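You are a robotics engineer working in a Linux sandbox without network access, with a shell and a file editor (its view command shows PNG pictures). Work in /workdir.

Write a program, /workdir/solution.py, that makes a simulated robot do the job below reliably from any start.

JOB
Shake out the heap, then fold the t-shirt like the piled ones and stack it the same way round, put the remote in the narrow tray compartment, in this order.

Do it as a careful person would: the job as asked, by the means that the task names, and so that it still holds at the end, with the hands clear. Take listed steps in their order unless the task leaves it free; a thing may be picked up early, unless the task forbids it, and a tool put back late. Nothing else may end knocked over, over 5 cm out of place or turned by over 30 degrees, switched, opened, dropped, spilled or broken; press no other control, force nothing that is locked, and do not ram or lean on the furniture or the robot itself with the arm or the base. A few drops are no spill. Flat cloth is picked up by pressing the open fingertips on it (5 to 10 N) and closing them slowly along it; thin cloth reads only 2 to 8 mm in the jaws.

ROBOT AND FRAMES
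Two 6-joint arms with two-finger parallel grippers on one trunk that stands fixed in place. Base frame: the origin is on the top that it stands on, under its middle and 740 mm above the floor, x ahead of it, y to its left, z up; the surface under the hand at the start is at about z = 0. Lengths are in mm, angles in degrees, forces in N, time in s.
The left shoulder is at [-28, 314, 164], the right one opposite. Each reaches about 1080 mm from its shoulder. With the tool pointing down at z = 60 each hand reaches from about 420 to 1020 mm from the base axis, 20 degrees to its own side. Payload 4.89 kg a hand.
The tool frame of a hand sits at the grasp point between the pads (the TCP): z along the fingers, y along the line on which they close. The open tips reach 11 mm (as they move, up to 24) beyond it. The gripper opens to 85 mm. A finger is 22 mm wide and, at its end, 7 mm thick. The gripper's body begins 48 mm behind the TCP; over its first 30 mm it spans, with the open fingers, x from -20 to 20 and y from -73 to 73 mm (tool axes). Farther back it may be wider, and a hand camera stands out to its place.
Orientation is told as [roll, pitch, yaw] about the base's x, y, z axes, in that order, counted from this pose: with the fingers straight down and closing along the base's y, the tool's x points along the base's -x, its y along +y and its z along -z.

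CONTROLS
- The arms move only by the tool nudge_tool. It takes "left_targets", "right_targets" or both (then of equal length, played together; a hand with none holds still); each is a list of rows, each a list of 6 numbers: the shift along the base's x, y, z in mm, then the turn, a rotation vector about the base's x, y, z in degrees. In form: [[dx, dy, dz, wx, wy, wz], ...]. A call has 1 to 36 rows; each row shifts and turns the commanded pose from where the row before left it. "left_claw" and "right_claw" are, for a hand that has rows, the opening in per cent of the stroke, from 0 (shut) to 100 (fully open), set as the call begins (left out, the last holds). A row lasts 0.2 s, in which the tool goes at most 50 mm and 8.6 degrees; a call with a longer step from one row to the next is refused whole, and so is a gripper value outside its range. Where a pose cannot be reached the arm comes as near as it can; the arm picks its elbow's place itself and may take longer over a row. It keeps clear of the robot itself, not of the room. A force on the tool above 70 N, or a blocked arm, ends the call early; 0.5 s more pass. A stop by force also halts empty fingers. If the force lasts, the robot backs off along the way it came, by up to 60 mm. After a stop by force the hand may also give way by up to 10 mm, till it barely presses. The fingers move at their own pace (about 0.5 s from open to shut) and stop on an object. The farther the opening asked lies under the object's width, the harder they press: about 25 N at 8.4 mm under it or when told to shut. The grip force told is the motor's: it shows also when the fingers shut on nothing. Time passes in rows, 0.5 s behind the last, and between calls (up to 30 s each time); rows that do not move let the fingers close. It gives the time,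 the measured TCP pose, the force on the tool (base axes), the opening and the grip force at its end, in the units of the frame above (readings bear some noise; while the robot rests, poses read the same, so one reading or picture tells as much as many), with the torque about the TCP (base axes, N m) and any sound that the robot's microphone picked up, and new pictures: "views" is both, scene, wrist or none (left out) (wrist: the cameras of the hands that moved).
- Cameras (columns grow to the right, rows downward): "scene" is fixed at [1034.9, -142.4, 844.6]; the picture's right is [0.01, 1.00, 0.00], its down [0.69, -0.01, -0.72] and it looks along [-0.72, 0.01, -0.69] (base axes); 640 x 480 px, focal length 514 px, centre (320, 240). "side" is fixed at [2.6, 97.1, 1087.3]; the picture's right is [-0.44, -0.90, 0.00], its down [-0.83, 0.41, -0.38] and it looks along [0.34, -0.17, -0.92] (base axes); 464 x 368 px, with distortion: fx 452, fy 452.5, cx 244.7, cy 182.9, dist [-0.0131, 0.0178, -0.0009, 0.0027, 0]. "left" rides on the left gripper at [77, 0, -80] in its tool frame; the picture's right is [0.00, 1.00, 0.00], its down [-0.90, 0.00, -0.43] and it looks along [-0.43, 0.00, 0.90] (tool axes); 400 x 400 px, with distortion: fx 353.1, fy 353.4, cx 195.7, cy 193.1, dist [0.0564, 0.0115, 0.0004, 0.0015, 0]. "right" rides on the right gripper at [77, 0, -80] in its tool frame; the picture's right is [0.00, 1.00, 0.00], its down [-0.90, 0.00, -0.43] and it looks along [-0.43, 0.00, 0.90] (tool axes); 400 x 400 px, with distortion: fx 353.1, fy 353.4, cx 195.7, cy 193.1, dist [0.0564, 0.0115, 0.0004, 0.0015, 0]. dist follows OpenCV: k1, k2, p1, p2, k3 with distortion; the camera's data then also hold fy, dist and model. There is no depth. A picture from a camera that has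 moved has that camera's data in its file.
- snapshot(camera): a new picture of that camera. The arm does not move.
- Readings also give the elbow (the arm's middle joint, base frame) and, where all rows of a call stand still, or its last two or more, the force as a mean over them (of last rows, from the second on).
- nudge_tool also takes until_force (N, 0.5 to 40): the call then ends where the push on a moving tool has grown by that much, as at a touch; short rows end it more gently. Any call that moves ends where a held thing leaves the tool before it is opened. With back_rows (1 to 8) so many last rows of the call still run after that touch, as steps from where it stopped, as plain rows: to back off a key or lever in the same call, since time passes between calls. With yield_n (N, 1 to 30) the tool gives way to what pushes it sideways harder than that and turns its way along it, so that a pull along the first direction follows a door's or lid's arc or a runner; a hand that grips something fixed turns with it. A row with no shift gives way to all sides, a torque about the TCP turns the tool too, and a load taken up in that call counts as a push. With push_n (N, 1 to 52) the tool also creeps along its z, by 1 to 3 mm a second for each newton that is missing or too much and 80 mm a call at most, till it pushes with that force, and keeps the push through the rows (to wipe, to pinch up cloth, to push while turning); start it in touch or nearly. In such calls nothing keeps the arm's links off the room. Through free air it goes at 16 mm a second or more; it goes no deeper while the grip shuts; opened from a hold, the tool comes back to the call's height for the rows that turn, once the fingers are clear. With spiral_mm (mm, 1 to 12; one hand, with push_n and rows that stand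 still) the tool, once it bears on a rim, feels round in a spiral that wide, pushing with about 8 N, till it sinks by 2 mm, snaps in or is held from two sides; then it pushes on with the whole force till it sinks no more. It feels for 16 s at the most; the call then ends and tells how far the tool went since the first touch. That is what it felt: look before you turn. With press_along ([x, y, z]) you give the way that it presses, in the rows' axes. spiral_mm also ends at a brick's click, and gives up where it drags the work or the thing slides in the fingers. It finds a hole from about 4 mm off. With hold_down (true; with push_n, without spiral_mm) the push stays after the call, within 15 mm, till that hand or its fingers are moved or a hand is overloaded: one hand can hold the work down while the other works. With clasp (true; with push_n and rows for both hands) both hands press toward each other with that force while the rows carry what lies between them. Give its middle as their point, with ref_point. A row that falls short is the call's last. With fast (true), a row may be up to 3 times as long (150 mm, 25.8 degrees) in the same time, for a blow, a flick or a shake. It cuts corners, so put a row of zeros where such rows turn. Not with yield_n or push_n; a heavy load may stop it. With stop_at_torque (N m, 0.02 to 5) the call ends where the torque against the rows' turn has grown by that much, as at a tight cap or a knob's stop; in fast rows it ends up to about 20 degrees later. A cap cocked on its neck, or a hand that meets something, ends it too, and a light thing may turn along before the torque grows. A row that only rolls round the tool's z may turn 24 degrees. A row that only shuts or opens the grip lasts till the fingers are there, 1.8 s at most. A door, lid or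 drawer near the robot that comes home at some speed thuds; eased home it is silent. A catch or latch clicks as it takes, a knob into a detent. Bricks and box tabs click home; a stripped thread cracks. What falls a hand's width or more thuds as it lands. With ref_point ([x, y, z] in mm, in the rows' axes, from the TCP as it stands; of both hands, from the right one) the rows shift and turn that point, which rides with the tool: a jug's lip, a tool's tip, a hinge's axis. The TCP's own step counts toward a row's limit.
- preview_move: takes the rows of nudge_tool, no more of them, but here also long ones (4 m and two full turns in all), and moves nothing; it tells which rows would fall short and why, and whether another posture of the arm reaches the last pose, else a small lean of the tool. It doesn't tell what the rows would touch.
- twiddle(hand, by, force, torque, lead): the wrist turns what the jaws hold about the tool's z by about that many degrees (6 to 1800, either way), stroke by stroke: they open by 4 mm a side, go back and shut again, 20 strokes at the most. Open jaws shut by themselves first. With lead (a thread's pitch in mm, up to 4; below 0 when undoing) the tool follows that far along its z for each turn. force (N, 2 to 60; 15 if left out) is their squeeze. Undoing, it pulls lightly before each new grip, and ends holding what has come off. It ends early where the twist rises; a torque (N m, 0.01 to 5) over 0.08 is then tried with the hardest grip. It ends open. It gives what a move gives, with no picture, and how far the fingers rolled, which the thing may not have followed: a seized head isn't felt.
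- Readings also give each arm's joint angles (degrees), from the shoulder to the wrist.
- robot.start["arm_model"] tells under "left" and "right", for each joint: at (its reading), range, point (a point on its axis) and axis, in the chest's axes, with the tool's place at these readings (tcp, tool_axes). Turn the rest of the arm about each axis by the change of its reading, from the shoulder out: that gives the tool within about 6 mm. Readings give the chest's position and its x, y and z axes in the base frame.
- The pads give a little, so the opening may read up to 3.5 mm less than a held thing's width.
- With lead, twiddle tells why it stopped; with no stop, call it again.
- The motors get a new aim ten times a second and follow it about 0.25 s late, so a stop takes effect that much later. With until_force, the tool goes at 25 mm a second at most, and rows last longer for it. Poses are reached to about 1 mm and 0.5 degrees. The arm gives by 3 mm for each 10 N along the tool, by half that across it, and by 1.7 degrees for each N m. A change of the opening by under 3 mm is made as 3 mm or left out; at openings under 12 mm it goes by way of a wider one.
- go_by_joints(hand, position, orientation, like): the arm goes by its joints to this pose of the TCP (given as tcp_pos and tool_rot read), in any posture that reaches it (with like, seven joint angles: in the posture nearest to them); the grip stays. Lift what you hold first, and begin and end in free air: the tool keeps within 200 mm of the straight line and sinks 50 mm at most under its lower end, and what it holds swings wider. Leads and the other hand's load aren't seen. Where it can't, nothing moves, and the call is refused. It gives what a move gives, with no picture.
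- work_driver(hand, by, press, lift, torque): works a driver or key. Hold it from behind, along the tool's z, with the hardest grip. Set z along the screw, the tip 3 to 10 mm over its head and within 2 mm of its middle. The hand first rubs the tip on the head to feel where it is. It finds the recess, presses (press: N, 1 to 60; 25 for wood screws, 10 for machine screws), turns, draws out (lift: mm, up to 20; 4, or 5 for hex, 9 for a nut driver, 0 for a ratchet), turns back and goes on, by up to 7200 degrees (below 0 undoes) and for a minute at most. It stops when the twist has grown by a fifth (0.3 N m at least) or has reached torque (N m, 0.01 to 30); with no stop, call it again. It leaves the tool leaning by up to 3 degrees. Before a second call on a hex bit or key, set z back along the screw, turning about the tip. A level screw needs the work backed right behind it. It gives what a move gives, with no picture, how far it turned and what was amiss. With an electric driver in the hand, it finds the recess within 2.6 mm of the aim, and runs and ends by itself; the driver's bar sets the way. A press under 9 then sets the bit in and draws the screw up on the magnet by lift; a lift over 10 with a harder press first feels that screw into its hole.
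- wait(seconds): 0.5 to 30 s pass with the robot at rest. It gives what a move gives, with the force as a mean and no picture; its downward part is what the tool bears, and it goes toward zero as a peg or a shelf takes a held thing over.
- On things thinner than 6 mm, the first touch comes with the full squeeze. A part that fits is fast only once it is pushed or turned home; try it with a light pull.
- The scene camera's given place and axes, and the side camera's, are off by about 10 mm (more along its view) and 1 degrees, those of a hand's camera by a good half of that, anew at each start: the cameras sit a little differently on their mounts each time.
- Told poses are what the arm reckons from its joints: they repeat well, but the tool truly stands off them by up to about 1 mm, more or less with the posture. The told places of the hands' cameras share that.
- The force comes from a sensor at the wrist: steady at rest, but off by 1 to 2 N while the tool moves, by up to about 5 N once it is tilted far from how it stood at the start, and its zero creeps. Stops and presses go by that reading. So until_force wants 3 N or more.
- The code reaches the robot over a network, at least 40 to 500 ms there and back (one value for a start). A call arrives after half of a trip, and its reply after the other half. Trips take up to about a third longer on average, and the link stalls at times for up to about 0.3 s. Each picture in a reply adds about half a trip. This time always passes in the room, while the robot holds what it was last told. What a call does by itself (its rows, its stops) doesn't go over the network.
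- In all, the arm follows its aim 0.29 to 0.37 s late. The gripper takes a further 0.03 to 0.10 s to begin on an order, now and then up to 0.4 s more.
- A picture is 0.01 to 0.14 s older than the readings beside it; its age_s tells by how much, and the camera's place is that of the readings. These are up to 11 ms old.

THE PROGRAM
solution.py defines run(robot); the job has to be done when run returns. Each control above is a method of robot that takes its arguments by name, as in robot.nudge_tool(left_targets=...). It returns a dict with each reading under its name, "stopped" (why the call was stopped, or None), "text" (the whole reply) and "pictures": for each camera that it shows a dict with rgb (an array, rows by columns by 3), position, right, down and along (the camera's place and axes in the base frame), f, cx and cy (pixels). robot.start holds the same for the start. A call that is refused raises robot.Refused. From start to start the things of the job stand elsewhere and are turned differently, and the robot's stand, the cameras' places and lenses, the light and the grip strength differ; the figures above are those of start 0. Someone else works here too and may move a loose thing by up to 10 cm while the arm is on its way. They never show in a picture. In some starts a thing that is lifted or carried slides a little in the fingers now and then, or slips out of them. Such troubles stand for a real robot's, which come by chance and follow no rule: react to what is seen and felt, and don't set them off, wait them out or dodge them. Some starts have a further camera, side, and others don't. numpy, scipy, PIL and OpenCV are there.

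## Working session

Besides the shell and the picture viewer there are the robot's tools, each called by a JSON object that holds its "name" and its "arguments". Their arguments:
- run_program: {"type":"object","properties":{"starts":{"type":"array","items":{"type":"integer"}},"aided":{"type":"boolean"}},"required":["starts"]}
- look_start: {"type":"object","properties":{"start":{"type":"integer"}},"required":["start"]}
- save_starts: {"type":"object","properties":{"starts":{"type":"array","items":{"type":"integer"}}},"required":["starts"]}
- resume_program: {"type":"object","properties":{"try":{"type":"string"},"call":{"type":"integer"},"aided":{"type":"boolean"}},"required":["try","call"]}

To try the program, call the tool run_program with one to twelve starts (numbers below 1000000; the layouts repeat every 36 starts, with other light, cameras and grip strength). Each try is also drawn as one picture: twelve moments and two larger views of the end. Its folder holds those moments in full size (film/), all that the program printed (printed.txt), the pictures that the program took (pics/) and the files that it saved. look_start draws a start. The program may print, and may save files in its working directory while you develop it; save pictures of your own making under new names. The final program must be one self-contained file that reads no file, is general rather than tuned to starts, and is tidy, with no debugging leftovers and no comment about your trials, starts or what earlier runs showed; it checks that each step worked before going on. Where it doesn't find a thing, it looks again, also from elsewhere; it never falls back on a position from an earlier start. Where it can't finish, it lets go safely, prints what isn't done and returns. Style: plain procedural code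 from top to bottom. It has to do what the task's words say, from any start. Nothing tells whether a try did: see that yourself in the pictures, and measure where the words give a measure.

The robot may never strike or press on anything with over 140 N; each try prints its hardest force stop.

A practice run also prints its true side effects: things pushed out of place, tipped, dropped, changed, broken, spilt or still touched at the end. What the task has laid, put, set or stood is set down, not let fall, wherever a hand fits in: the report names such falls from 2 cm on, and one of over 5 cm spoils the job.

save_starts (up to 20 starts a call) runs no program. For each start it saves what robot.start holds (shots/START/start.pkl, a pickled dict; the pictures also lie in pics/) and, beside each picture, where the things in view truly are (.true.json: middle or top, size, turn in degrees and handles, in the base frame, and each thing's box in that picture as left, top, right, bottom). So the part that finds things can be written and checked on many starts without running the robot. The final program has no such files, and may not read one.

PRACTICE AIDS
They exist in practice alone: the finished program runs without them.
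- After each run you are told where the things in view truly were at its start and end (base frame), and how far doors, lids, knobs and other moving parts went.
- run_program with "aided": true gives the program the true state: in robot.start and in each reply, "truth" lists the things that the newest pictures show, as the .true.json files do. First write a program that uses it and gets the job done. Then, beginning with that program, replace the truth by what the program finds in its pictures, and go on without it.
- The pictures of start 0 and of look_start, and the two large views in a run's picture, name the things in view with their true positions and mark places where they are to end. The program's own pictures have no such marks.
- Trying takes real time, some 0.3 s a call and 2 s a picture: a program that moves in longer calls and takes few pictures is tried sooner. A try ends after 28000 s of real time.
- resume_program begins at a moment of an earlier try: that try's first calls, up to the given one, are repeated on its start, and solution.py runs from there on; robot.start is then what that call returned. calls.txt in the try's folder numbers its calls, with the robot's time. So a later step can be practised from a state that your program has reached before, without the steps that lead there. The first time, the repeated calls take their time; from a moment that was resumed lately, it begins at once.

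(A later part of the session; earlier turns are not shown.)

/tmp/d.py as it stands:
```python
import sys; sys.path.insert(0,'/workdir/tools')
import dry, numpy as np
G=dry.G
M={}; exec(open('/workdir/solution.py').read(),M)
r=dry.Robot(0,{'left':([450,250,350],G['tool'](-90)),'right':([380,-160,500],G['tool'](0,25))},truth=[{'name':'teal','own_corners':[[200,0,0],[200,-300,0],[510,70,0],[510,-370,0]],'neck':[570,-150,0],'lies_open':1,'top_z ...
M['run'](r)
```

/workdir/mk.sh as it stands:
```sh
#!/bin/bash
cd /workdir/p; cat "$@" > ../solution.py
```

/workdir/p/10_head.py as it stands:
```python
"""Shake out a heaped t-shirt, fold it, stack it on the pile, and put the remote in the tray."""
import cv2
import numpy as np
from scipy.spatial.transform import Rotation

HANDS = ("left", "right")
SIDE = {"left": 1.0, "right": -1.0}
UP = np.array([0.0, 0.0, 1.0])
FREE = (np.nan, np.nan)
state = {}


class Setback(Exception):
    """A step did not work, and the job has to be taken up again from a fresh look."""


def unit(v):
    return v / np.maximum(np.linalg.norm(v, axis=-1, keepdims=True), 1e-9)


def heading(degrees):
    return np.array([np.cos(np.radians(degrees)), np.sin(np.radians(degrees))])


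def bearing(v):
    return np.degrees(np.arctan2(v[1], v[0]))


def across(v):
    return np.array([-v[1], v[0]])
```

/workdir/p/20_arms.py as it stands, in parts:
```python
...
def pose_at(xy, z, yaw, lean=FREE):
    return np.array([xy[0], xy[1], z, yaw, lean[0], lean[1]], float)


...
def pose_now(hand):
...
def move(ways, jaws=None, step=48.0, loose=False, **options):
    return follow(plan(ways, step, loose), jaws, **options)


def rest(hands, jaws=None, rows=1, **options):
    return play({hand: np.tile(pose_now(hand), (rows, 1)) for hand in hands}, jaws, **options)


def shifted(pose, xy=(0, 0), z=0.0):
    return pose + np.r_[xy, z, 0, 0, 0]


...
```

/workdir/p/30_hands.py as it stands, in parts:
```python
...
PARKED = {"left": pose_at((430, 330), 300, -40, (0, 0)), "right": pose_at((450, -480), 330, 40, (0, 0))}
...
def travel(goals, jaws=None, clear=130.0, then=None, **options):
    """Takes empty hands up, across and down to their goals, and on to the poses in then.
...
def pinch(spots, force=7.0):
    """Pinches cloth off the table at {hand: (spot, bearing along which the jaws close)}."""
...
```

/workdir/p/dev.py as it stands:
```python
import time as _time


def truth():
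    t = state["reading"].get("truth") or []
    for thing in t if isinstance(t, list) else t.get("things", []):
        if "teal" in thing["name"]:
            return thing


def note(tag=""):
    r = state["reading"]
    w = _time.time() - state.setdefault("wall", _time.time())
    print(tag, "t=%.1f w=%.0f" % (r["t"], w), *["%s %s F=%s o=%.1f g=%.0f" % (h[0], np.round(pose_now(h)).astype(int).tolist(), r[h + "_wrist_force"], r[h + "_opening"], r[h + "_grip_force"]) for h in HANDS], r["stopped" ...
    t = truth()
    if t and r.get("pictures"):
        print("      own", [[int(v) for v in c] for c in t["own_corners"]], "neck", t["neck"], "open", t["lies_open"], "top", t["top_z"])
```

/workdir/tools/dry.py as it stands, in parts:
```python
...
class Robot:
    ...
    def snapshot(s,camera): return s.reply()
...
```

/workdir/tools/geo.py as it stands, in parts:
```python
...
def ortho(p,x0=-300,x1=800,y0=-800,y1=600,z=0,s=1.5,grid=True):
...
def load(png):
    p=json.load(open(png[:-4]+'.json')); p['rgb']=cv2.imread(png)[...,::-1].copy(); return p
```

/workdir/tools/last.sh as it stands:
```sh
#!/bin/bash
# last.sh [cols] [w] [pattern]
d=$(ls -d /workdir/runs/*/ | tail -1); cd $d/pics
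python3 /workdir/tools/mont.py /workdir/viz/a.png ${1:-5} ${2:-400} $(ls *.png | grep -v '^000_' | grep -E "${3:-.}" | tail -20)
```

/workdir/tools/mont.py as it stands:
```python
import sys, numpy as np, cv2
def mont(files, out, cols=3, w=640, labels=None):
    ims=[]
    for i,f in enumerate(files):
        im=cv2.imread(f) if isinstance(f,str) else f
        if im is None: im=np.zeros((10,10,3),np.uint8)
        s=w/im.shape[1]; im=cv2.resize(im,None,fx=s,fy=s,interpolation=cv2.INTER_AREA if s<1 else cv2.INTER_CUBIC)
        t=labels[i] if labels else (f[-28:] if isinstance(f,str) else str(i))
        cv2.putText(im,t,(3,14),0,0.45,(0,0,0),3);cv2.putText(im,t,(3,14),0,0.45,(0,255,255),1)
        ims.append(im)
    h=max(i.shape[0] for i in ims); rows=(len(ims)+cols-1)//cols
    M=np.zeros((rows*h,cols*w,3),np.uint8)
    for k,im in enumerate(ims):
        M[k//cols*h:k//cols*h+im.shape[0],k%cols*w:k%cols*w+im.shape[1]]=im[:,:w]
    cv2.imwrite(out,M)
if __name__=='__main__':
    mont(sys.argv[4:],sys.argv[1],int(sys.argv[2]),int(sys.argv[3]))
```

View /workdir/viz/a.png

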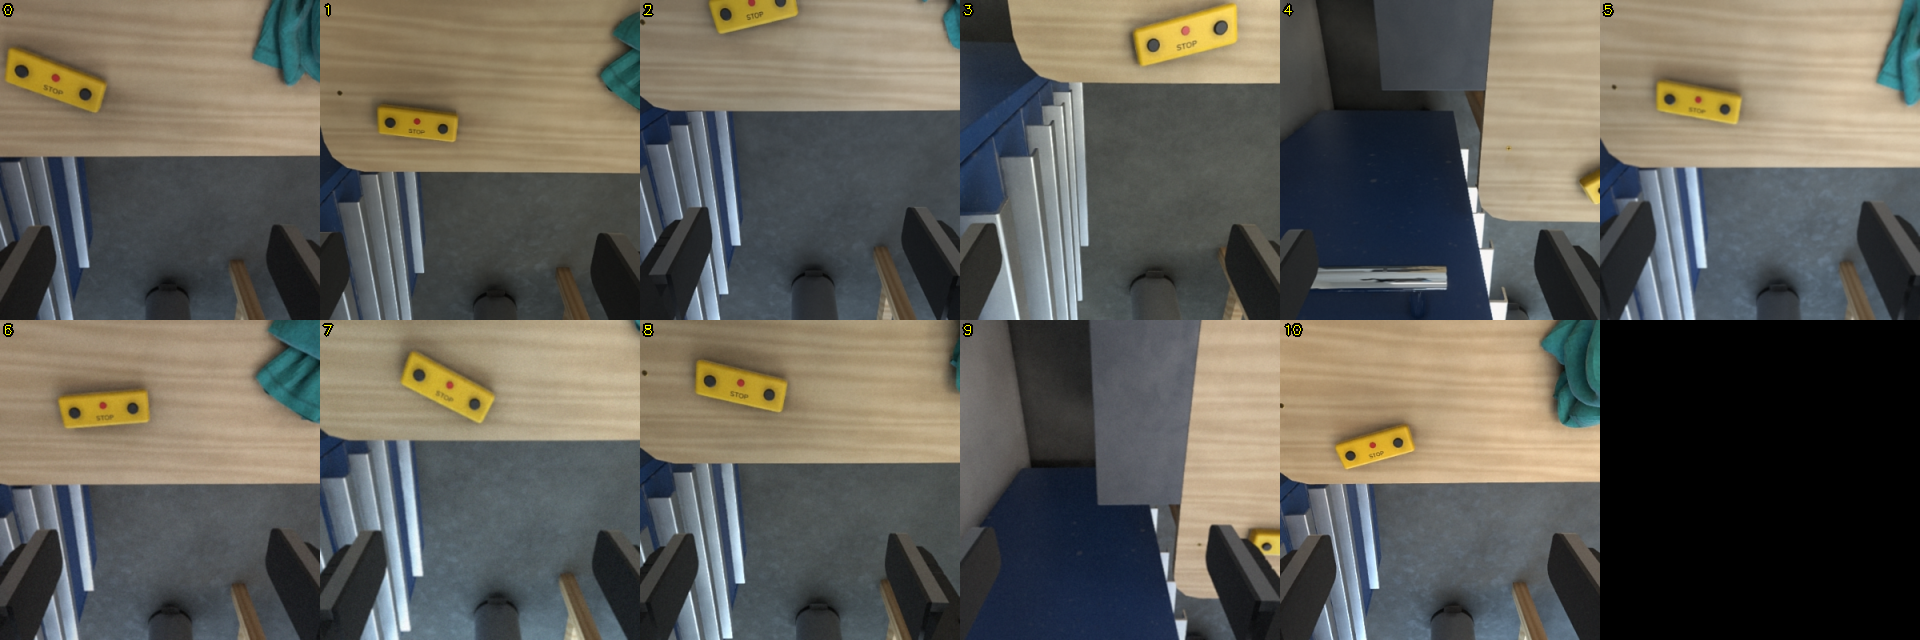

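```bash
cd /workdir && sed -n 13,22p runs/006_start0/calls.txt; cat runs/006_start0/pics/025_right.json; python3 - <<'E'
import sys; sys.path.insert(0,'tools')
import geo,cv2
im=geo.ortho(geo.load('runs/006_start0/pics/025_right.png'),200,600,-520,120,3,0.6); cv2.imwrite('viz/a.png',im)
E
cat > /tmp/t.py <<'E'
import sys; sys.path.insert(0,'/workdir/tools')
import numpy as np
np.set_printoptions(linewidth=200)
M={}; exec(open('/workdir/solution.py').read(),M)
P=M['pose_at']; A=M['arm_shape']
def both(pl,pr):
    a,b=A('left',pl),A('right',pr)
    return int(a[1][0]),int(b[1][0]),int(M['least_gap'](a[0],M['RADII'],b[0],M['RADII'])[0])
for yc in (-120,-170):
  for T in (60,75,90):
    for sp in (0,12,24):
        print(yc,T,sp,[both(P((572,yc+68),0,yl+sp,T*M['heading'](sp)),P((572,yc-68),0,yr-sp,T*M['heading'](-sp))) for yl,yr in ((-90,90),(90,-90))])
for x,y in ((235,270),(215,290),(235,210)):
  for yl,yr in ((-90,90),(90,-90)):
    res=[]
    for lx in (0,10,20):
      best=max((min(both(P((x,y+68),75,yl,(lx,a)),P((x,y-68),75,yr,(lx,b)))),a,b) for a in range(-50,31,10) for b in range(-60,1,10))
      res.append(best)
    print(x,y,yl,res)
E
python3 /tmp/t.py
```

```text
13 37.0 s nudge_tool
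14 39.3 s nudge_tool
15 42.1 s nudge_tool
16 45.1 s nudge_tool
17 49.4 s nudge_tool
18 52.8 s nudge_tool
19 54.3 s nudge_tool
20 55.7 s nudge_tool
21 61.5 s nudge_tool
22 64.3 s nudge_tool
{"position": [374.7, -200.4, 551.3], "right": [-0.0014, 1.0, -0.0005], "down": [0.9951, 0.0015, 0.0986], "along": [0.0986, -0.0004, -0.9951], "f": 353.1, "cx": 195.7, "cy": 193.1, "fy": 353.4, "dist": [0.0564, 0.0115, 0.0004, 0.0015, 0], "model": "radial", "age_s": 0.127}-120 60 0 [(38, 81, -12), (38, 81, -33)]
-120 60 12 [(79, 79, 26), (79, 79, -49)]
-120 60 24 [(74, 74, 67), (74, 74, -6)]
-120 75 0 [(-28, 82, -12), (-28, 82, -33)]
-120 75 12 [(19, 80, 30), (19, 80, -45)]
-120 75 24 [(74, 74, 75), (74, 74, 0)]
-120 90 0 [(-85, 67, -12), (-85, 67, -33)]
-120 90 12 [(-39, 80, 31), (-39, 80, -44)]
-120 90 24 [(16, 74, 78), (16, 74, 3)]
-170 60 0 [(-3, 81, -12), (-3, 81, -33)]
-170 60 12 [(46, 79, 26), (46, 79, -49)]
-170 60 24 [(74, 70, 67), (74, 70, -6)]
-170 75 0 [(-70, 82, -12), (-70, 82, -33)]
-170 75 12 [(-18, 80, 30), (-18, 80, -45)]
-170 75 24 [(44, 59, 75), (44, 59, 0)]
-170 90 0 [(-126, 83, -12), (-126, 83, -33)]
-170 90 12 [(-78, 80, 31), (-78, 80, -44)]
-170 90 24 [(-20, 54, 78), (-20, 54, 3)]
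235 270 -90 [(23, -40, -60), (40, -30, -60), (65, -10, -50)]
235 270 90 [(8, -30, -60), (26, -20, -60), (38, 0, -60)]
215 290 -90 [(23, -40, -60), (26, -30, -50), (54, -20, -50)]
215 290 90 [(-14, -40, -60), (5, -30, -60), (24, -20, -60)]
235 210 -90 [(42, -30, -60), (59, -20, -60), (77, -10, -60)]
235 210 90 [(25, -20, -60), (32, -10, -60), (51, 10, -60)]
```

View /workdir/viz/a.png

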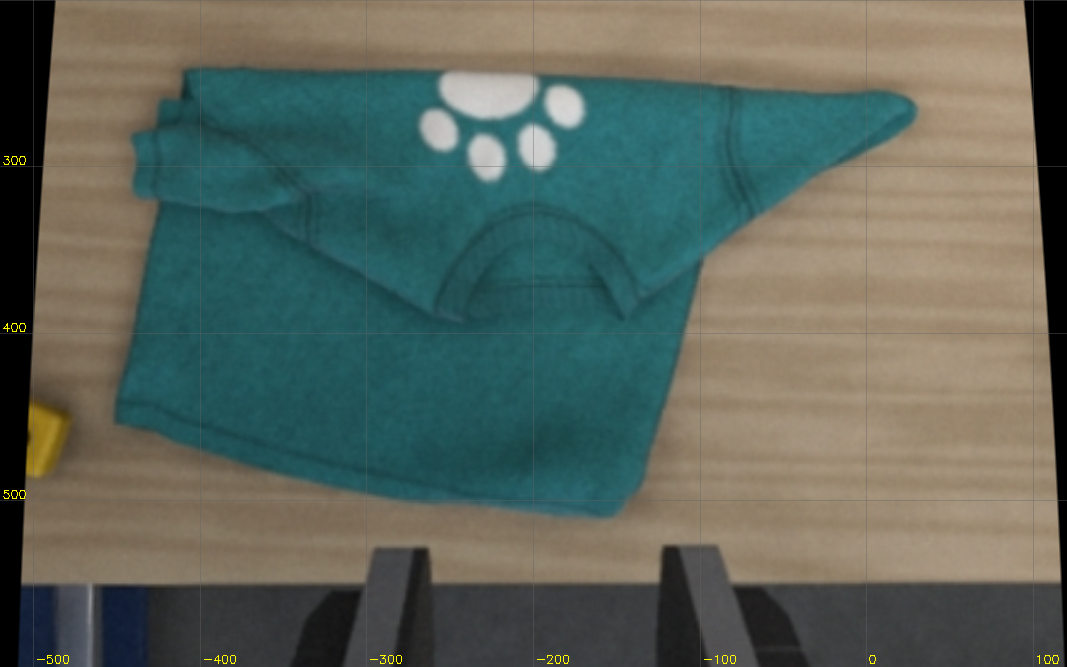

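```bash
cd /workdir && tail -2 runs/011_start0/calls.txt; cat > p/e10.py <<'E'
def pair(centre, z, angle, width, yaws, lean=FREE):
    return {h: pose_at(np.array(centre) + SIDE[h] * heading(angle) * width / 2, z, yaws[h] + angle, lean) for h in HANDS}


def carry(stations, **k):
    return move({h: [s[h] for s in stations] for h in HANDS}, **k)


def inspect():
    travel({"left": pose_at((390, 265), 330, 0, (25, 0)), "right": PARKED["right"]}, {"left": 85, "right": 30}, views="both")
    note("end")


def run(robot):
    global PINCH_OPENING
    state.update(robot=robot, reading=robot.start)
    note("begin")
    PINCH_OPENING = 46.0
    a, b = np.array([348.0, -91]), np.array([322.0, -268])
    v = unit(a - b); u = -across(v)
    pinch({"left": (a - 20 * v + 14 * u, bearing(u), -90), "right": (b + 20 * v + 14 * u, bearing(u), 90)})
    width = np.linalg.norm(pose_now("left")[:2] - pose_now("right")[:2]) + 4
    ang = bearing(v)
    yaws = {h: pose_now(h)[3] - ang for h in HANDS}
    mid = (a + b) / 2
    carry([pair(mid + 50 * u, 150, ang, width, yaws), pair(mid + 130 * u, 250, ang, width, yaws), pair(mid + 130 * u + (0, 30), 300, ang, width, yaws)], views="scene"); note("up")
    robot.snapshot(camera="side")
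    carry([pair((330, 150), 310, 88, width, yaws), pair((200, 274), 300, 88, width, yaws)], views="scene"); note("over")
    carry([pair((235, 273), 245, 88, width, yaws), pair((320, 270), 180, 88, width, yaws), pair((385, 267), 115, 88, width, yaws), pair((408, 266), 80, 88, width, yaws)], step=36, views="scene"); note("laid")
    rest(HANDS, dict.fromkeys(HANDS, 30.0))
    move({h: [shifted(pose_now(h), (8, 0), 70)] for h in HANDS})
    inspect()
E
./mk.sh 10_head.py dev.py 20_arms.py 30_hands.py e10.py; python3 /tmp/d.py | grep -v own
```

```text
61 168.5 s nudge_tool
62 172.9 s nudge_tool
begin | t=0.0 w=-0 | l [450, 250, 350, -90, 0, 0] F=[0.0, 0.0, 0.0] o=85.0 g=0 | r [380, -160, 500, 0, 25, 0] F=[0.0, 0.0, 0.0] o=85.0 g=0 | 
shut | t=8.6 w=0 | l [359, -110, 26, -98, 4, 24] F=[0.0, 0.0, 0.0] o=4.0 g=25 | r [339, -249, 26, 82, -2, -12] F=[0.0, 0.0, 0.0] o=4.0 g=25 | 
up | t=11.4 w=0 | l [474, -97, 300, -98, 6, 11] F=[0.0, 0.0, 0.0] o=4.0 g=25 | r [453, -240, 300, 82, 0, -23] F=[0.0, 0.0, 0.0] o=4.0 g=25 | 
over | t=14.6 w=0 | l [202, 346, 300, -92, 39, 23] F=[0.0, 0.0, 0.0] o=4.0 g=25 | r [198, 202, 300, 88, 0, -23] F=[0.0, 0.0, 0.0] o=4.0 g=25 | 
laid | t=17.8 w=0 | l [411, 338, 80, -92, 13, 0] F=[0.0, 0.0, 0.0] o=4.0 g=25 | r [405, 194, 80, 88, -13, -23] F=[0.0, 0.0, 0.0] o=4.0 g=25 | 
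end | t=24.2 w=1 | l [390, 265, 330, 0, 25, 0] F=[0.0, 0.0, 0.0] o=85.0 g=0 | r [450, -480, 330, 40, 0, 0] F=[0.0, 0.0, 0.0] o=30.0 g=0 | 
```

{"name": "resume_program", "arguments": {"try": "011_start0", "call": 62, "aided": true}}

```text
start 0: the program ran to its end; ended at 199 s after 11 calls; force stops 0; side effects: none; picture: runs/012_start0/film.png
truly, at the start (base frame, mm): teal t-shirt middle [351.0, -204.0, 32.0], its own corners (two of the hem, then the upper outer ends) [[436.0, -189.0, 2.0], [359.0, -208.0, 1.0], [303.0, -106.0, 1.0], [408.0, -278.0, 1.0]], the middle of its top edge [261.0, -177.0, 2.0], 20% lying open; remote middle [447.0, -530.0, 13.0], turned 69.0 degrees; narrow tray compartment top [474.0, 258.0, 4.0], turned 87.0 degrees; folded t-shirt middle [305.0, 270.0, 35.0], turned 88.0 degrees; show tray middle [339.0, 265.0, 12.0], turned 87.0 degrees; folded t-shirt middle [298.0, 271.0, 14.0], turned 86.0 degrees
truly, at the end (base frame, mm): teal t-shirt middle [352.0, 279.0, 59.0], its own corners (two of the hem, then the upper outer ends) [[262.0, 229.0, 55.0], [244.0, 379.0, 36.0], [314.0, 235.0, 77.0], [357.0, 299.0, 51.0]], the middle of its top edge [237.0, 290.0, 47.0], 27% lying open; remote middle [447.0, -530.0, 13.0], turned 69.0 degrees; narrow tray compartment top [474.0, 258.0, 4.0], turned 87.0 degrees; folded t-shirt middle [305.0, 270.0, 35.0], turned 88.0 degrees; folded t-shirt middle [298.0, 271.0, 14.0], turned 86.0 degrees; show tray middle [339.0, 265.0, 12.0], turned 87.0 degrees
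begin | t=172.9 w=-0 | l [430, 330, 300, -40, 0, 0] F=[0.4, -0.1, -0.3] o=30.0 g=0 | r [420, -160, 449, 0, 25, 0] F=[-0.7, -0.6, -1.7] o=84.7 g=0 | 
      own [[521, -239, 7], [458, -180, 20], [419, -243, 8], [425, -173, 20]] neck [529.0, -193.0, 2.0] open 0.25 top 74.0
shut | t=182.4 w=50 | l [361, -110, 34, -98, 3, 24] F=[0.0, -0.2, 3.6] o=8.0 g=25 | r [340, -249, 32, 82, -2, -12] F=[1.6, 0.9, 9.5] o=8.4 g=23 | 
up | t=185.2 w=79 | l [473, -98, 298, -98, 6, 11] F=[-0.6, -1.6, -1.4] o=7.2 g=25 | r [452, -239, 296, 82, 0, -22] F=[-0.2, 0.5, -3.0] o=7.2 g=20 | 
      own [[465, -200, 105], [509, -84, 85], [446, -208, 181], [483, -147, 213]] neck [461.0, -145.0, 88.0] open 0.12 top 303.0
over | t=188.6 w=109 | l [203, 346, 299, -92, 39, 23] F=[0.4, -2.5, -3.0] o=6.8 g=25 | r [196, 201, 300, 88, 0, -23] F=[0.3, 1.1, -1.5] o=7.2 g=20 | 
      own [[215, 243, 109], [222, 357, 88], [193, 233, 184], [218, 299, 221]] neck [224.0, 298.0, 99.0] open 0.11 top 307.0
laid | t=191.8 w=153 | l [410, 337, 82, -92, 14, 0] F=[-1.6, -4.2, 4.3] o=6.8 g=25 | r [406, 194, 82, 88, -13, -23] F=[-1.4, 2.9, 1.9] o=7.6 g=22 | 
      own [[264, 228, 56], [244, 378, 37], [318, 234, 76], [358, 299, 51]] neck [239.0, 288.0, 47.0] open 0.25 top 88.0
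end | t=198.8 w=190 | l [391, 265, 330, 0, 25, 0] F=[-0.2, -1.0, -1.0] o=85.1 g=0 | r [451, -480, 330, 40, 0, 0] F=[-0.3, 0.5, -0.3] o=30.4 g=0 | 
      own [[262, 229, 55], [244, 379, 36], [314, 235, 77], [357, 299, 51]] neck [237.0, 290.0, 47.0] open 0.27 top 85.0
```

```bash
cd /workdir; tools/last.sh 3 640 'scene|side|left'
```

```text
(no output)
```

View /workdir/viz/a.png

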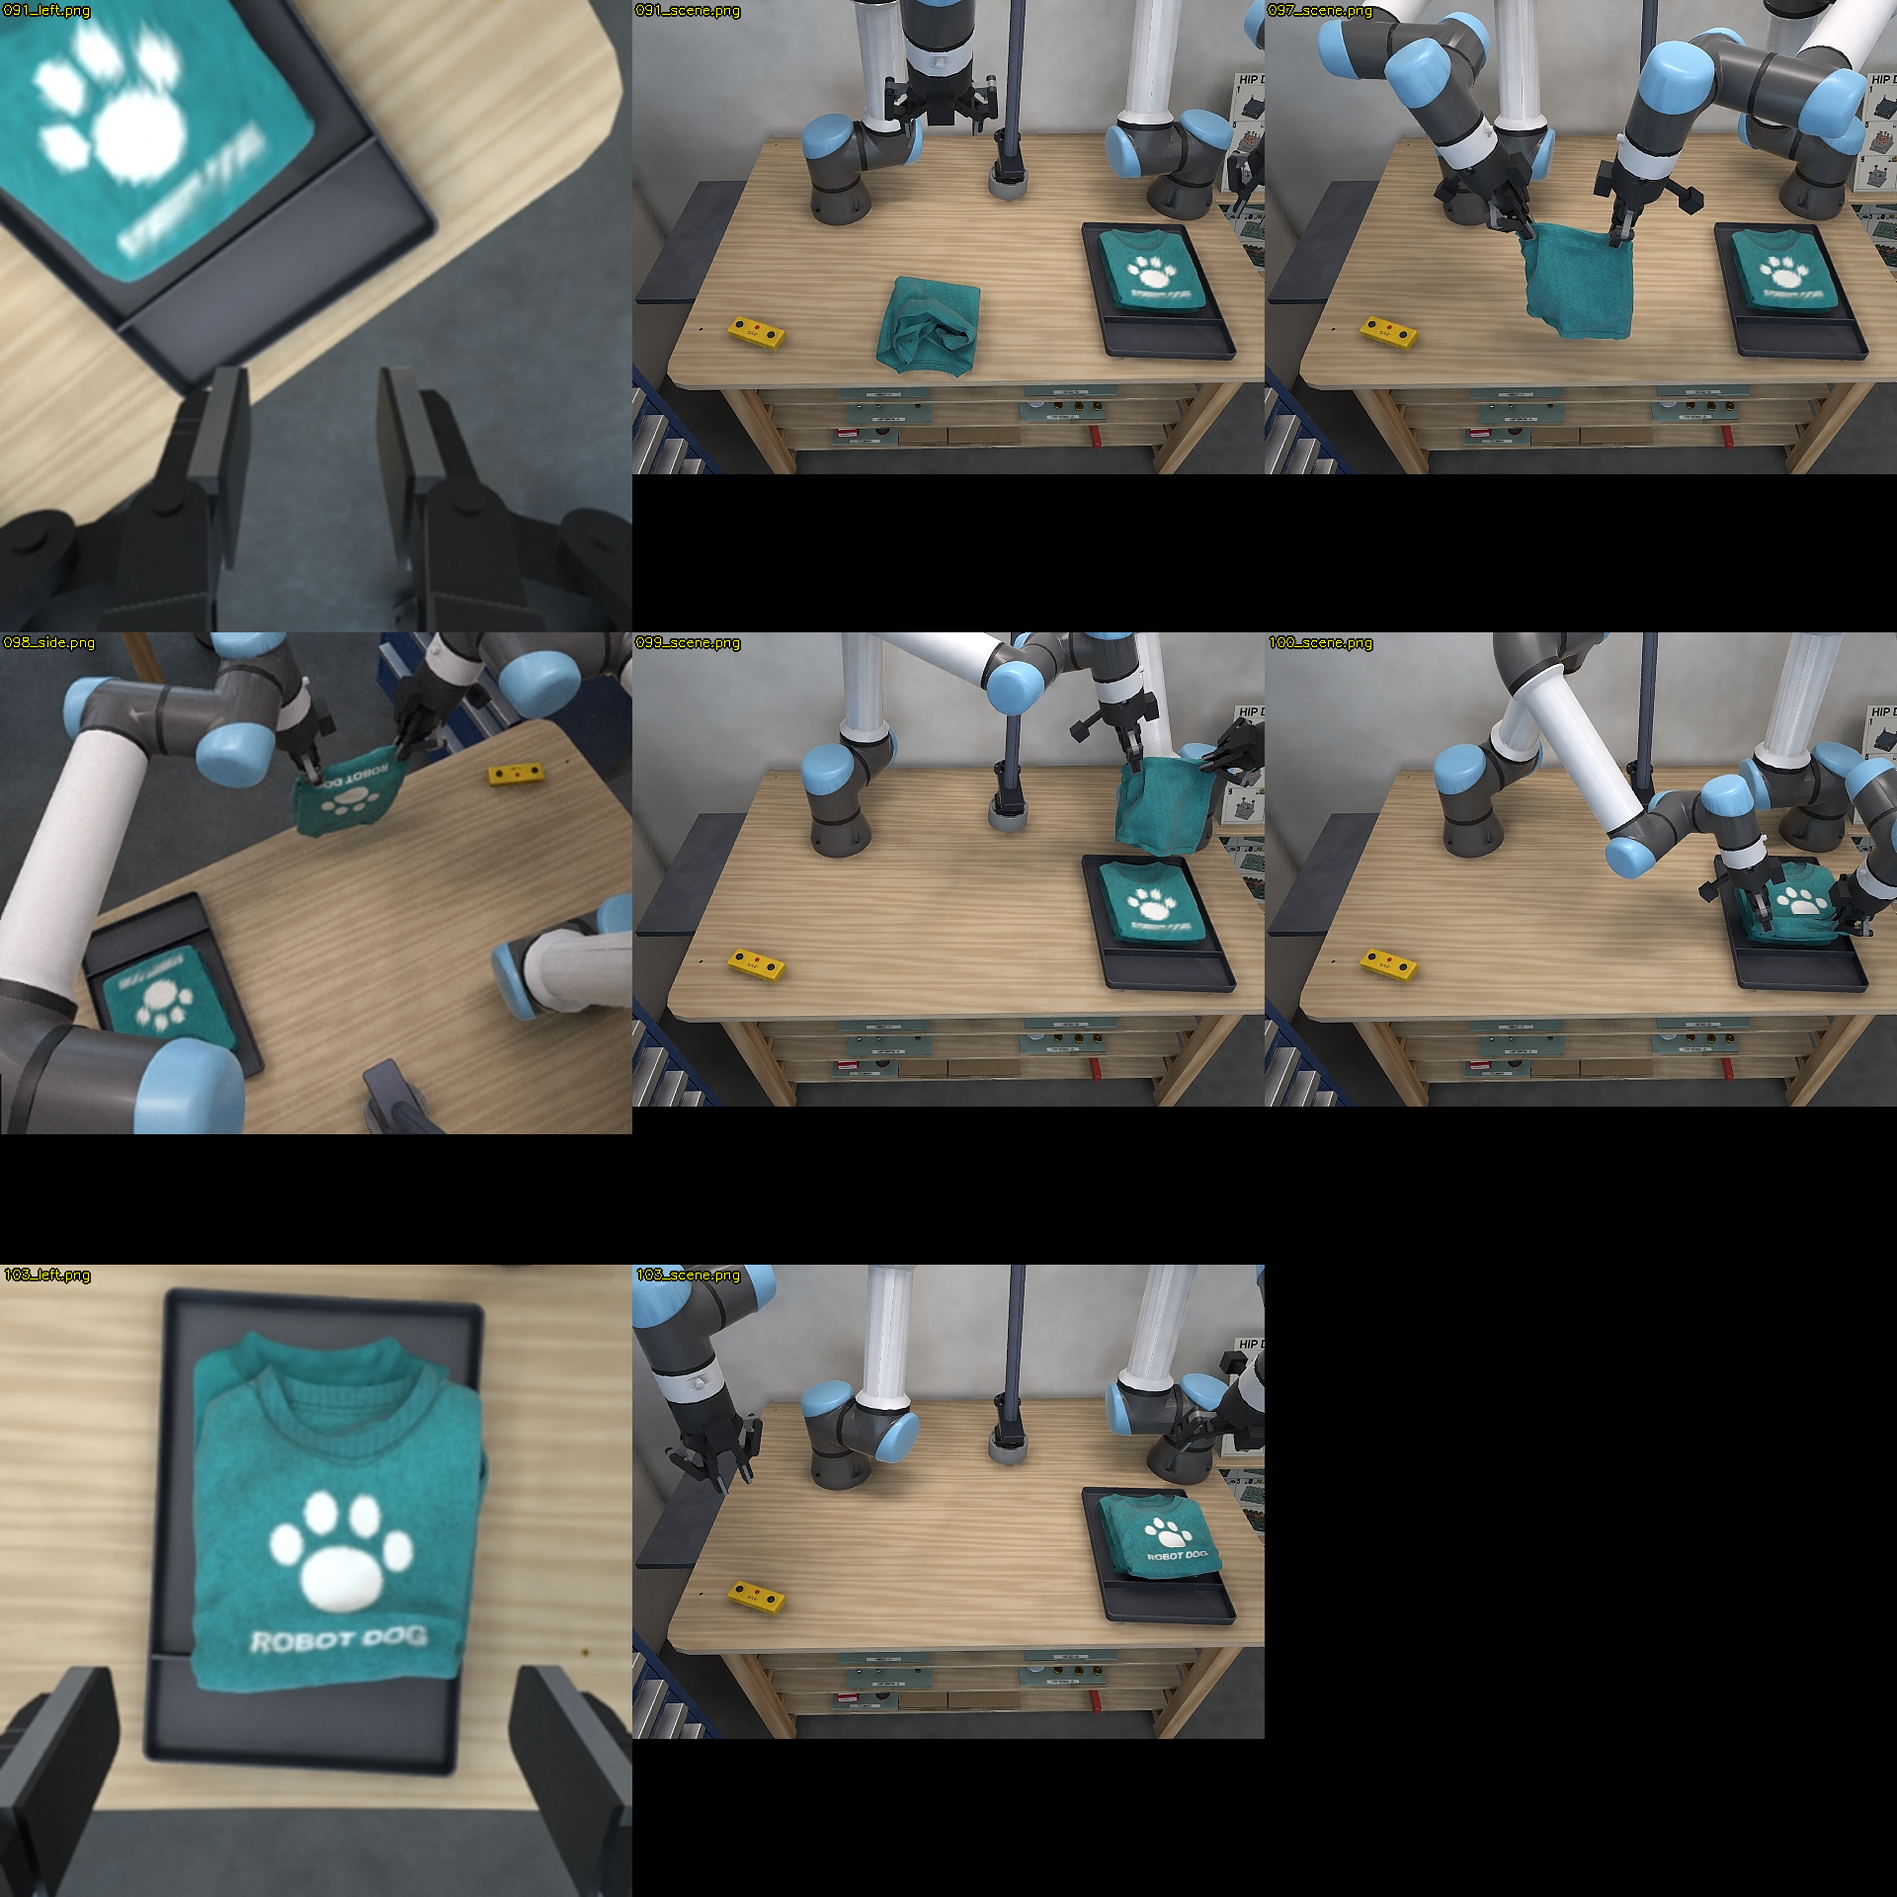

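```bash
cd /workdir && python3 - <<'E'
import sys; sys.path.insert(0,'tools')
import geo,cv2,mont
p=geo.load('runs/012_start0/pics/103_left.png')
a=geo.ortho(p,140,500,120,420,68,0.5); b=geo.ortho(geo.load('runs/008_start0/pics/'+sorted(f for f in __import__('os').listdir('runs/008_start0/pics') if f.endswith('left.png'))[-1]),140,500,120,420,68,0.5)
c=cv2.imread('runs/012_start0/pics/103_scene.png')[160:400,430:640]
d=cv2.imread('runs/012_start0/pics/099_scene.png')[70:310,430:640]
mont.mont([a,c,d],'viz/a.png',3,600)
E
ls runs/012_start0/film | head -30
```

```text
00_145s.png
01_156s.png
02_166s.png
03_166s.png
04_173s.png
05_182s.png
06_185s.png
07_189s.png
08_192s.png
09_192s.png
10_199s.png
11_199s.png
```

View /workdir/viz/a.png

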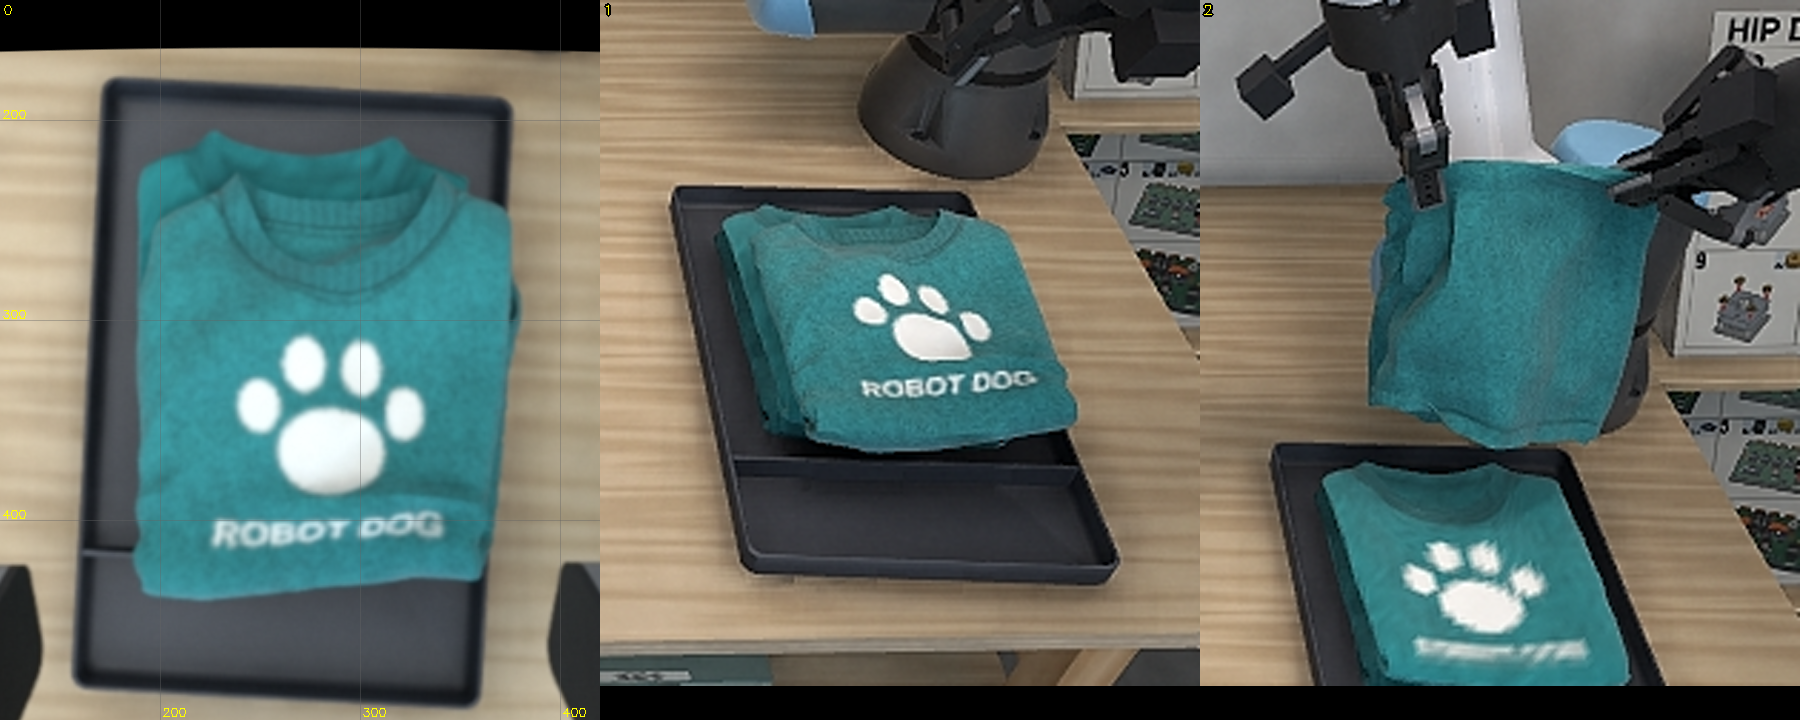

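View /workdir/runs/012_start0/film.png

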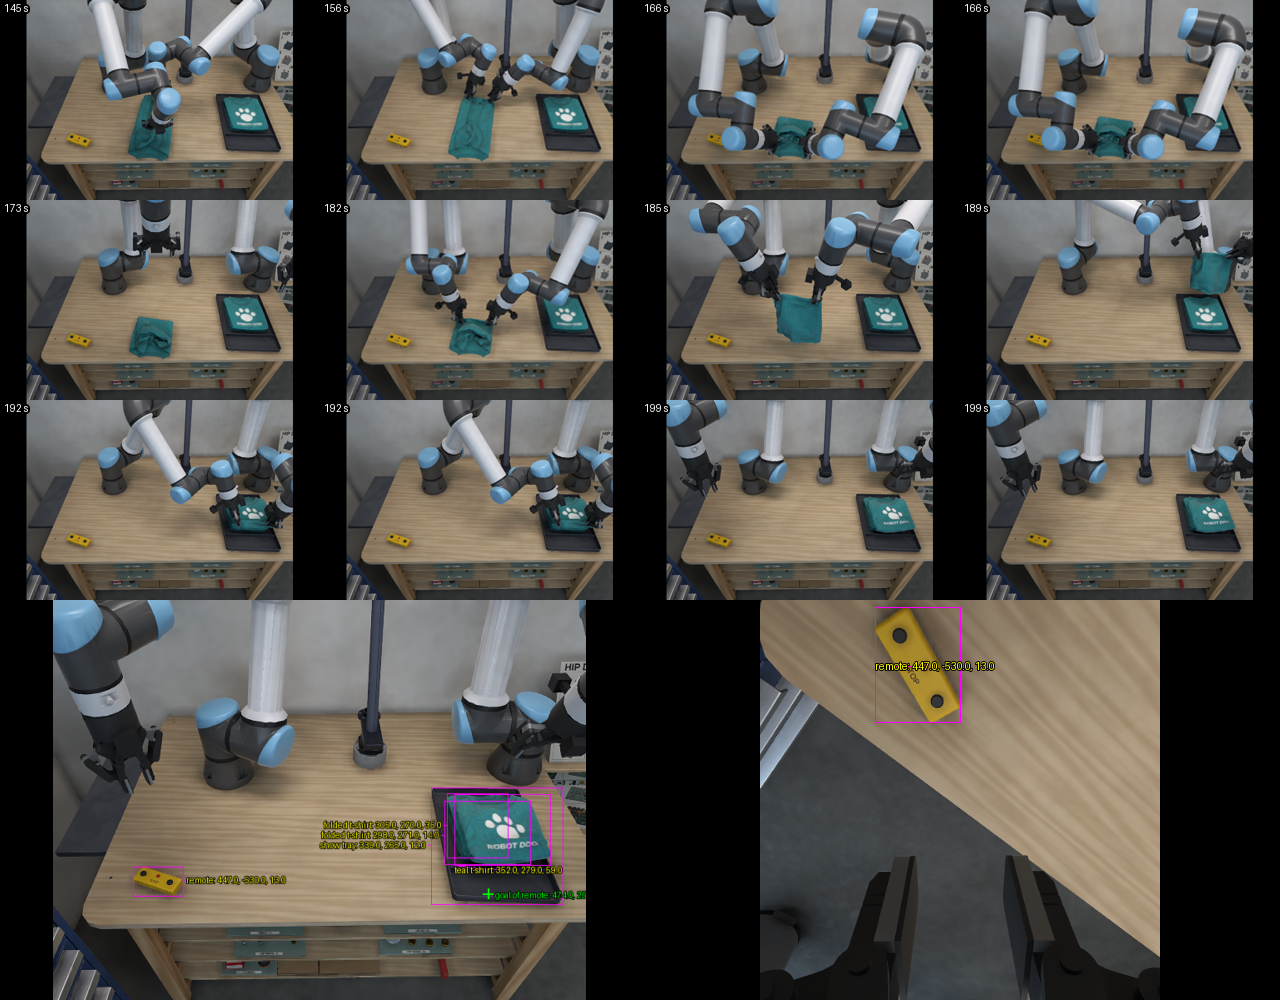

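```bash
cd /workdir && cat > /tmp/c.py <<'E'
import sys; sys.path.insert(0,'tools')
import geo,cv2,json,numpy as np,glob
np.set_printoptions(suppress=True,linewidth=200)
def box(t):
    c=np.array(t['centre'][:2]); a=np.radians(t['yaw']); e=np.array([np.cos(a),np.sin(a)]); n=np.array([-e[1],e[0]])
    return np.array([c+i*e*t['size'][0]/2+j*n*t['size'][1]/2 for i,j in((1,1),(1,-1),(-1,-1),(-1,1))])
def dense(b): return np.vstack([np.linspace(b[i],b[(i+1)%4],60) for i in range(4)])
for s in range(36):
    T={}
    for f in glob.glob(f'shots/{s}/pics/*.true.json'):
        for t in json.load(open(f))['things']: T.setdefault(t['name'],[]).append(t)
    tr=dense(box(T['show tray'][0])); 
    rm=dense(box(T['remote'][0])) if 'remote' in T else np.array([[0,-999.]])
    top=max(T['folded t-shirt'],key=lambda t:t['centre'][2])
    f=lambda a,b: tr[(tr[:,0]>a)&(tr[:,0]<b),1].min(initial=999)
    print(s,'tray x',tr[:,0].min().round(),tr[:,0].max().round(),'ymin hem',f(130,420).round(),'sleeve',f(420,520).round(),'base gap',(np.linalg.norm(tr-[60,420],axis=1).min()-75).round(),'remote ymax',rm[:,1].max().round(),'x',rm[:,0].min().round(),rm[:,0].max().round(),'span',(f(420,520)-rm[:,1].max()).round(),'pile',top['centre'],top['yaw'],T['show tray'][0]['yaw'])
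print()
for s in range(0,36):
  out=[]
  for cam in ('right','left'):
    im=cv2.GaussianBlur(cv2.imread(f'shots/{s}/pics/000_{cam}.png'),(0,0),1)[...,::-1].reshape(-1,3).astype(float); R,G,B=im.T
    for name,m in (('teal',((G-R)/(G+R+20)>0.25)&(B<1.4*G)),('wood',(R>B*1.12)&(R>90)&((R+G)/2-B<0.58*R)),('yel',((R+G)/2-B>0.6*R)&(R>90))):
        if m.sum()>500: 
            c=np.median(im[m],0); out.append('%s %s %s b/g %.2f b/r %.2f'%(cam[0],name,c.astype(int),c[2]/c[1],c[2]/c[0]) if name!='teal' else '%s teal %s ch %.2f b/g %.2f'%(cam[0],c.astype(int),(c[1]-c[0])/(c[0]+c[1]+20),c[2]/c[1]))
  if s%2==0: print(s,' | '.join(out))
E
python3 /tmp/c.py
```

```text
0 tray x 158.0 520.0 ymin hem 143.0 sleeve 139.0 base gap 39.0 remote ymax -471.0 x 409.0 485.0 span 610.0 pile [305.0, 270.0, 35.0] 88.0 87.0
1 tray x 147.0 509.0 ymin hem 86.0 sleeve 99.0 base gap 57.0 remote ymax -479.0 x 433.0 513.0 span 578.0 pile [293.0, 213.0, 35.0] 94.0 93.0Traceback (most recent call last):
  File "/tmp/c.py", line 12, in <module>
    tr=dense(box(T['show tray'][0]));
                 ~^^^^^^^^^^^^^
KeyError: 'show tray'
```

```bash
cd /workdir && sed -i "s/    tr=dense(box(T\['show tray'\]\[0\])); /    if 'show tray' not in T or 'folded t-shirt' not in T: print(s,list(T)); continue\n    tr=dense(box(T['show tray'][0]))/" /tmp/c.py && python3 /tmp/c.py
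```

```text
0 tray x 158.0 520.0 ymin hem 143.0 sleeve 139.0 base gap 39.0 remote ymax -471.0 x 409.0 485.0 span 610.0 pile [305.0, 270.0, 35.0] 88.0 87.0
1 tray x 147.0 509.0 ymin hem 86.0 sleeve 99.0 base gap 57.0 remote ymax -479.0 x 433.0 513.0 span 578.0 pile [293.0, 213.0, 35.0] 94.0 93.0
2 ['teal t-shirt', 'remote', 'narrow tray compartment']
3 tray x 169.0 535.0 ymin hem 120.0 sleeve 113.0 base gap 60.0 remote ymax -437.0 x 380.0 442.0 span 550.0 pile [318.0, 247.0, 35.0] 86.0 86.0
4 ['teal t-shirt', 'remote', 'narrow tray compartment']
5 tray x 169.0 527.0 ymin hem 92.0 sleeve 88.0 base gap 69.0 remote ymax -436.0 x 413.0 511.0 span 524.0 pile [314.0, 215.0, 35.0] 89.0 88.0
6 ['teal t-shirt', 'remote', 'narrow tray compartment']
7 tray x 137.0 519.0 ymin hem 79.0 sleeve 118.0 base gap 59.0 remote ymax -428.0 x 415.0 463.0 span 546.0 pile [294.0, 220.0, 35.0] 99.0 99.0
8 tray x 170.0 528.0 ymin hem 91.0 sleeve 87.0 base gap 71.0 remote ymax -440.0 x 439.0 525.0 span 527.0 pile [315.0, 215.0, 35.0] 89.0 88.0
9 ['teal t-shirt', 'remote', 'narrow tray compartment']
10 tray x 159.0 531.0 ymin hem 86.0 sleeve 111.0 base gap 66.0 remote ymax -461.0 x 395.0 439.0 span 573.0 pile [311.0, 220.0, 35.0] 97.0 96.0
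11 tray x 147.0 535.0 ymin hem 84.0 sleeve 130.0 base gap 61.0 remote ymax -465.0 x 452.0 520.0 span 594.0 pile [306.0, 230.0, 35.0] 101.0 101.0
12 tray x 128.0 520.0 ymin hem 148.0 sleeve 137.0 base gap 36.0 remote ymax -422.0 x 405.0 465.0 span 559.0 pile [291.0, 298.0, 35.0] 79.0 78.0
13 tray x 158.0 534.0 ymin hem 77.0 sleeve 106.0 base gap 72.0 remote ymax -446.0 x 484.0 532.0 span 552.0 pile [312.0, 213.0, 35.0] 98.0 97.0
14 ['teal t-shirt', 'remote', 'narrow tray compartment', 'show tray']
15 ['teal t-shirt', 'remote', 'narrow tray compartment']
16 tray x 143.0 531.0 ymin hem 110.0 sleeve 96.0 base gap 55.0 remote ymax -444.0 x 424.0 474.0 span 541.0 pile [304.0, 255.0, 35.0] 80.0 79.0
17 tray x 138.0 520.0 ymin hem 88.0 sleeve 127.0 base gap 52.0 remote ymax -434.0 x 388.0 470.0 span 560.0 pile [295.0, 229.0, 35.0] 100.0 99.0
18 tray x 129.0 523.0 ymin hem 72.0 sleeve 60.0 base gap 58.0 remote ymax -441.0 x 420.0 488.0 span 501.0 pile [294.0, 225.0, 35.0] 77.0 77.0
19 tray x 136.0 512.0 ymin hem 97.0 sleeve 89.0 base gap 43.0 remote ymax -485.0 x 422.0 504.0 span 574.0 pile [291.0, 234.0, 35.0] 84.0 83.0
20 ['teal t-shirt', 'remote', 'narrow tray compartment']
21 tray x 186.0 536.0 ymin hem 126.0 sleeve 125.0 base gap 64.0 remote ymax -404.0 x 460.0 530.0 span 529.0 pile [327.0, 246.0, 35.0] 90.0 90.0
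22 tray x 163.0 521.0 ymin hem 105.0 sleeve 114.0 base gap 55.0 remote ymax -422.0 x 442.0 510.0 span 536.0 pile [307.0, 230.0, 35.0] 92.0 92.0
23 ['teal t-shirt', 'remote', 'narrow tray compartment', 'show tray']
24 tray x 145.0 503.0 ymin hem 95.0 sleeve 105.0 base gap 49.0 remote ymax -448.0 x 393.0 473.0 span 553.0 pile [290.0, 221.0, 35.0] 93.0 92.0
25 ['teal t-shirt', 'remote', 'narrow tray compartment']
26 ['teal t-shirt', 'remote', 'narrow tray compartment']
27 ['teal t-shirt', 'remote', 'narrow tray compartment', 'shop rag']
28 ['teal t-shirt', 'remote', 'narrow tray compartment', 'shop rag', 'show tray']
29 tray x 171.0 525.0 ymin hem 86.0 sleeve 91.0 base gap 73.0 remote ymax -394.0 x 463.0 505.0 span 484.0 pile [314.0, 209.0, 35.0] 92.0 91.0
30 tray x 149.0 531.0 ymin hem 73.0 sleeve 111.0 base gap 71.0 remote ymax -461.0 x 374.0 448.0 span 572.0 pile [306.0, 213.0, 35.0] 99.0 99.0
31 ['teal t-shirt', 'remote', 'narrow tray compartment', 'shop rag']
32 tray x 122.0 514.0 ymin hem 86.0 sleeve 76.0 base gap 44.0 remote ymax -466.0 x 454.0 526.0 span 541.0 pile [285.0, 236.0, 35.0] 79.0 78.0
33 tray x 150.0 504.0 ymin hem 118.0 sleeve 116.0 base gap 38.0 remote ymax -430.0 x 444.0 530.0 span 546.0 pile [293.0, 240.0, 35.0] 90.0 89.0
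34 tray x 134.0 528.0 ymin hem 113.0 sleeve 100.0 base gap 51.0 remote ymax -486.0 x 354.0 444.0 span 587.0 pile [299.0, 264.0, 35.0] 78.0 77.0
35 ['teal t-shirt', 'remote', 'narrow tray compartment']

0 r teal [40 89 93] ch 0.33 b/g 1.04 | r wood [151 133 110] b/g 0.83 b/r 0.73 | r yel [173 139  35] b/g 0.25 b/r 0.20 | l teal [ 47 112 116] ch 0.36 b/g 1.04 | l wood [169 158 132] b/g 0.84 b/r 0.78
2 r teal [34 83 80] ch 0.36 b/g 0.96 | r wood [142 125  94] b/g 0.75 b/r 0.66 | r yel [163 131  30] b/g 0.23 b/r 0.18 | l wood [174 155 119] b/g 0.77 b/r 0.68
4 r wood [178 160 121] b/g 0.76 b/r 0.68 | r yel [224 186  60] b/g 0.32 b/r 0.27 | l wood [230 206 167] b/g 0.81 b/r 0.73
6 r teal [ 53 116 121] ch 0.33 b/g 1.04 | r wood [181 165 138] b/g 0.84 b/r 0.76 | r yel [191 160  44] b/g 0.28 b/r 0.23 | l wood [199 186 162] b/g 0.87 b/r 0.81
8 r wood [166 155 128] b/g 0.83 b/r 0.77 | r yel [199 168  50] b/g 0.30 b/r 0.25 | l wood [220 209 175] b/g 0.84 b/r 0.80
10 r wood [199 176 147] b/g 0.84 b/r 0.74 | l wood [232 210 176] b/g 0.84 b/r 0.76
12 r teal [40 89 93] ch 0.33 b/g 1.04 | r wood [163 146 120] b/g 0.82 b/r 0.74 | r yel [198 162  47] b/g 0.29 b/r 0.24 | l teal [ 43  99 104] ch 0.34 b/g 1.05 | l wood [148 131 108] b/g 0.82 b/r 0.73
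14 r wood [195 177 143] b/g 0.81 b/r 0.73 | l wood [212 192 159] b/g 0.83 b/r 0.75
16 r wood [254 240 207] b/g 0.86 b/r 0.81 | l teal [ 44 121 131] ch 0.42 b/g 1.08 | l wood [187 176 155] b/g 0.88 b/r 0.83
18 r wood [236 215 182] b/g 0.85 b/r 0.77 | l teal [ 48 134 144] ch 0.43 b/g 1.07 | l wood [168 149 125] b/g 0.84 b/r 0.74
20 r wood [119 112 104] b/g 0.93 b/r 0.87 | l wood [205 175 143] b/g 0.82 b/r 0.70
22 r teal [28 63 58] ch 0.32 b/g 0.92 | r wood [138 111  81] b/g 0.73 b/r 0.59 | r yel [170 127  32] b/g 0.25 b/r 0.19 | l teal [40 97 91] ch 0.36 b/g 0.94 | l wood [166 139 103] b/g 0.74 b/r 0.62
24 r wood [215 200 168] b/g 0.84 b/r 0.78 | l wood [222 199 164] b/g 0.82 b/r 0.74
26 r teal [ 44  98 100] ch 0.33 b/g 1.02 | r wood [164 147 119] b/g 0.81 b/r 0.73 | r yel [180 147  39] b/g 0.27 b/r 0.22 | l wood [208 190 157] b/g 0.83 b/r 0.75
28 r wood [116 112 101] b/g 0.90 b/r 0.87 | l wood [171 151 119] b/g 0.79 b/r 0.70
30 r wood [177 165 144] b/g 0.87 b/r 0.81 | l teal [ 45 105 111] ch 0.35 b/g 1.06 | l wood [156 142 118] b/g 0.83 b/r 0.76
32 r wood [121 114 101] b/g 0.89 b/r 0.83 | l wood [199 177 142] b/g 0.80 b/r 0.71
34 r wood [127 119 111] b/g 0.93 b/r 0.87 | l teal [ 43 100  99] ch 0.35 b/g 0.99 | l wood [170 151 123] b/g 0.81 b/r 0.72
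```

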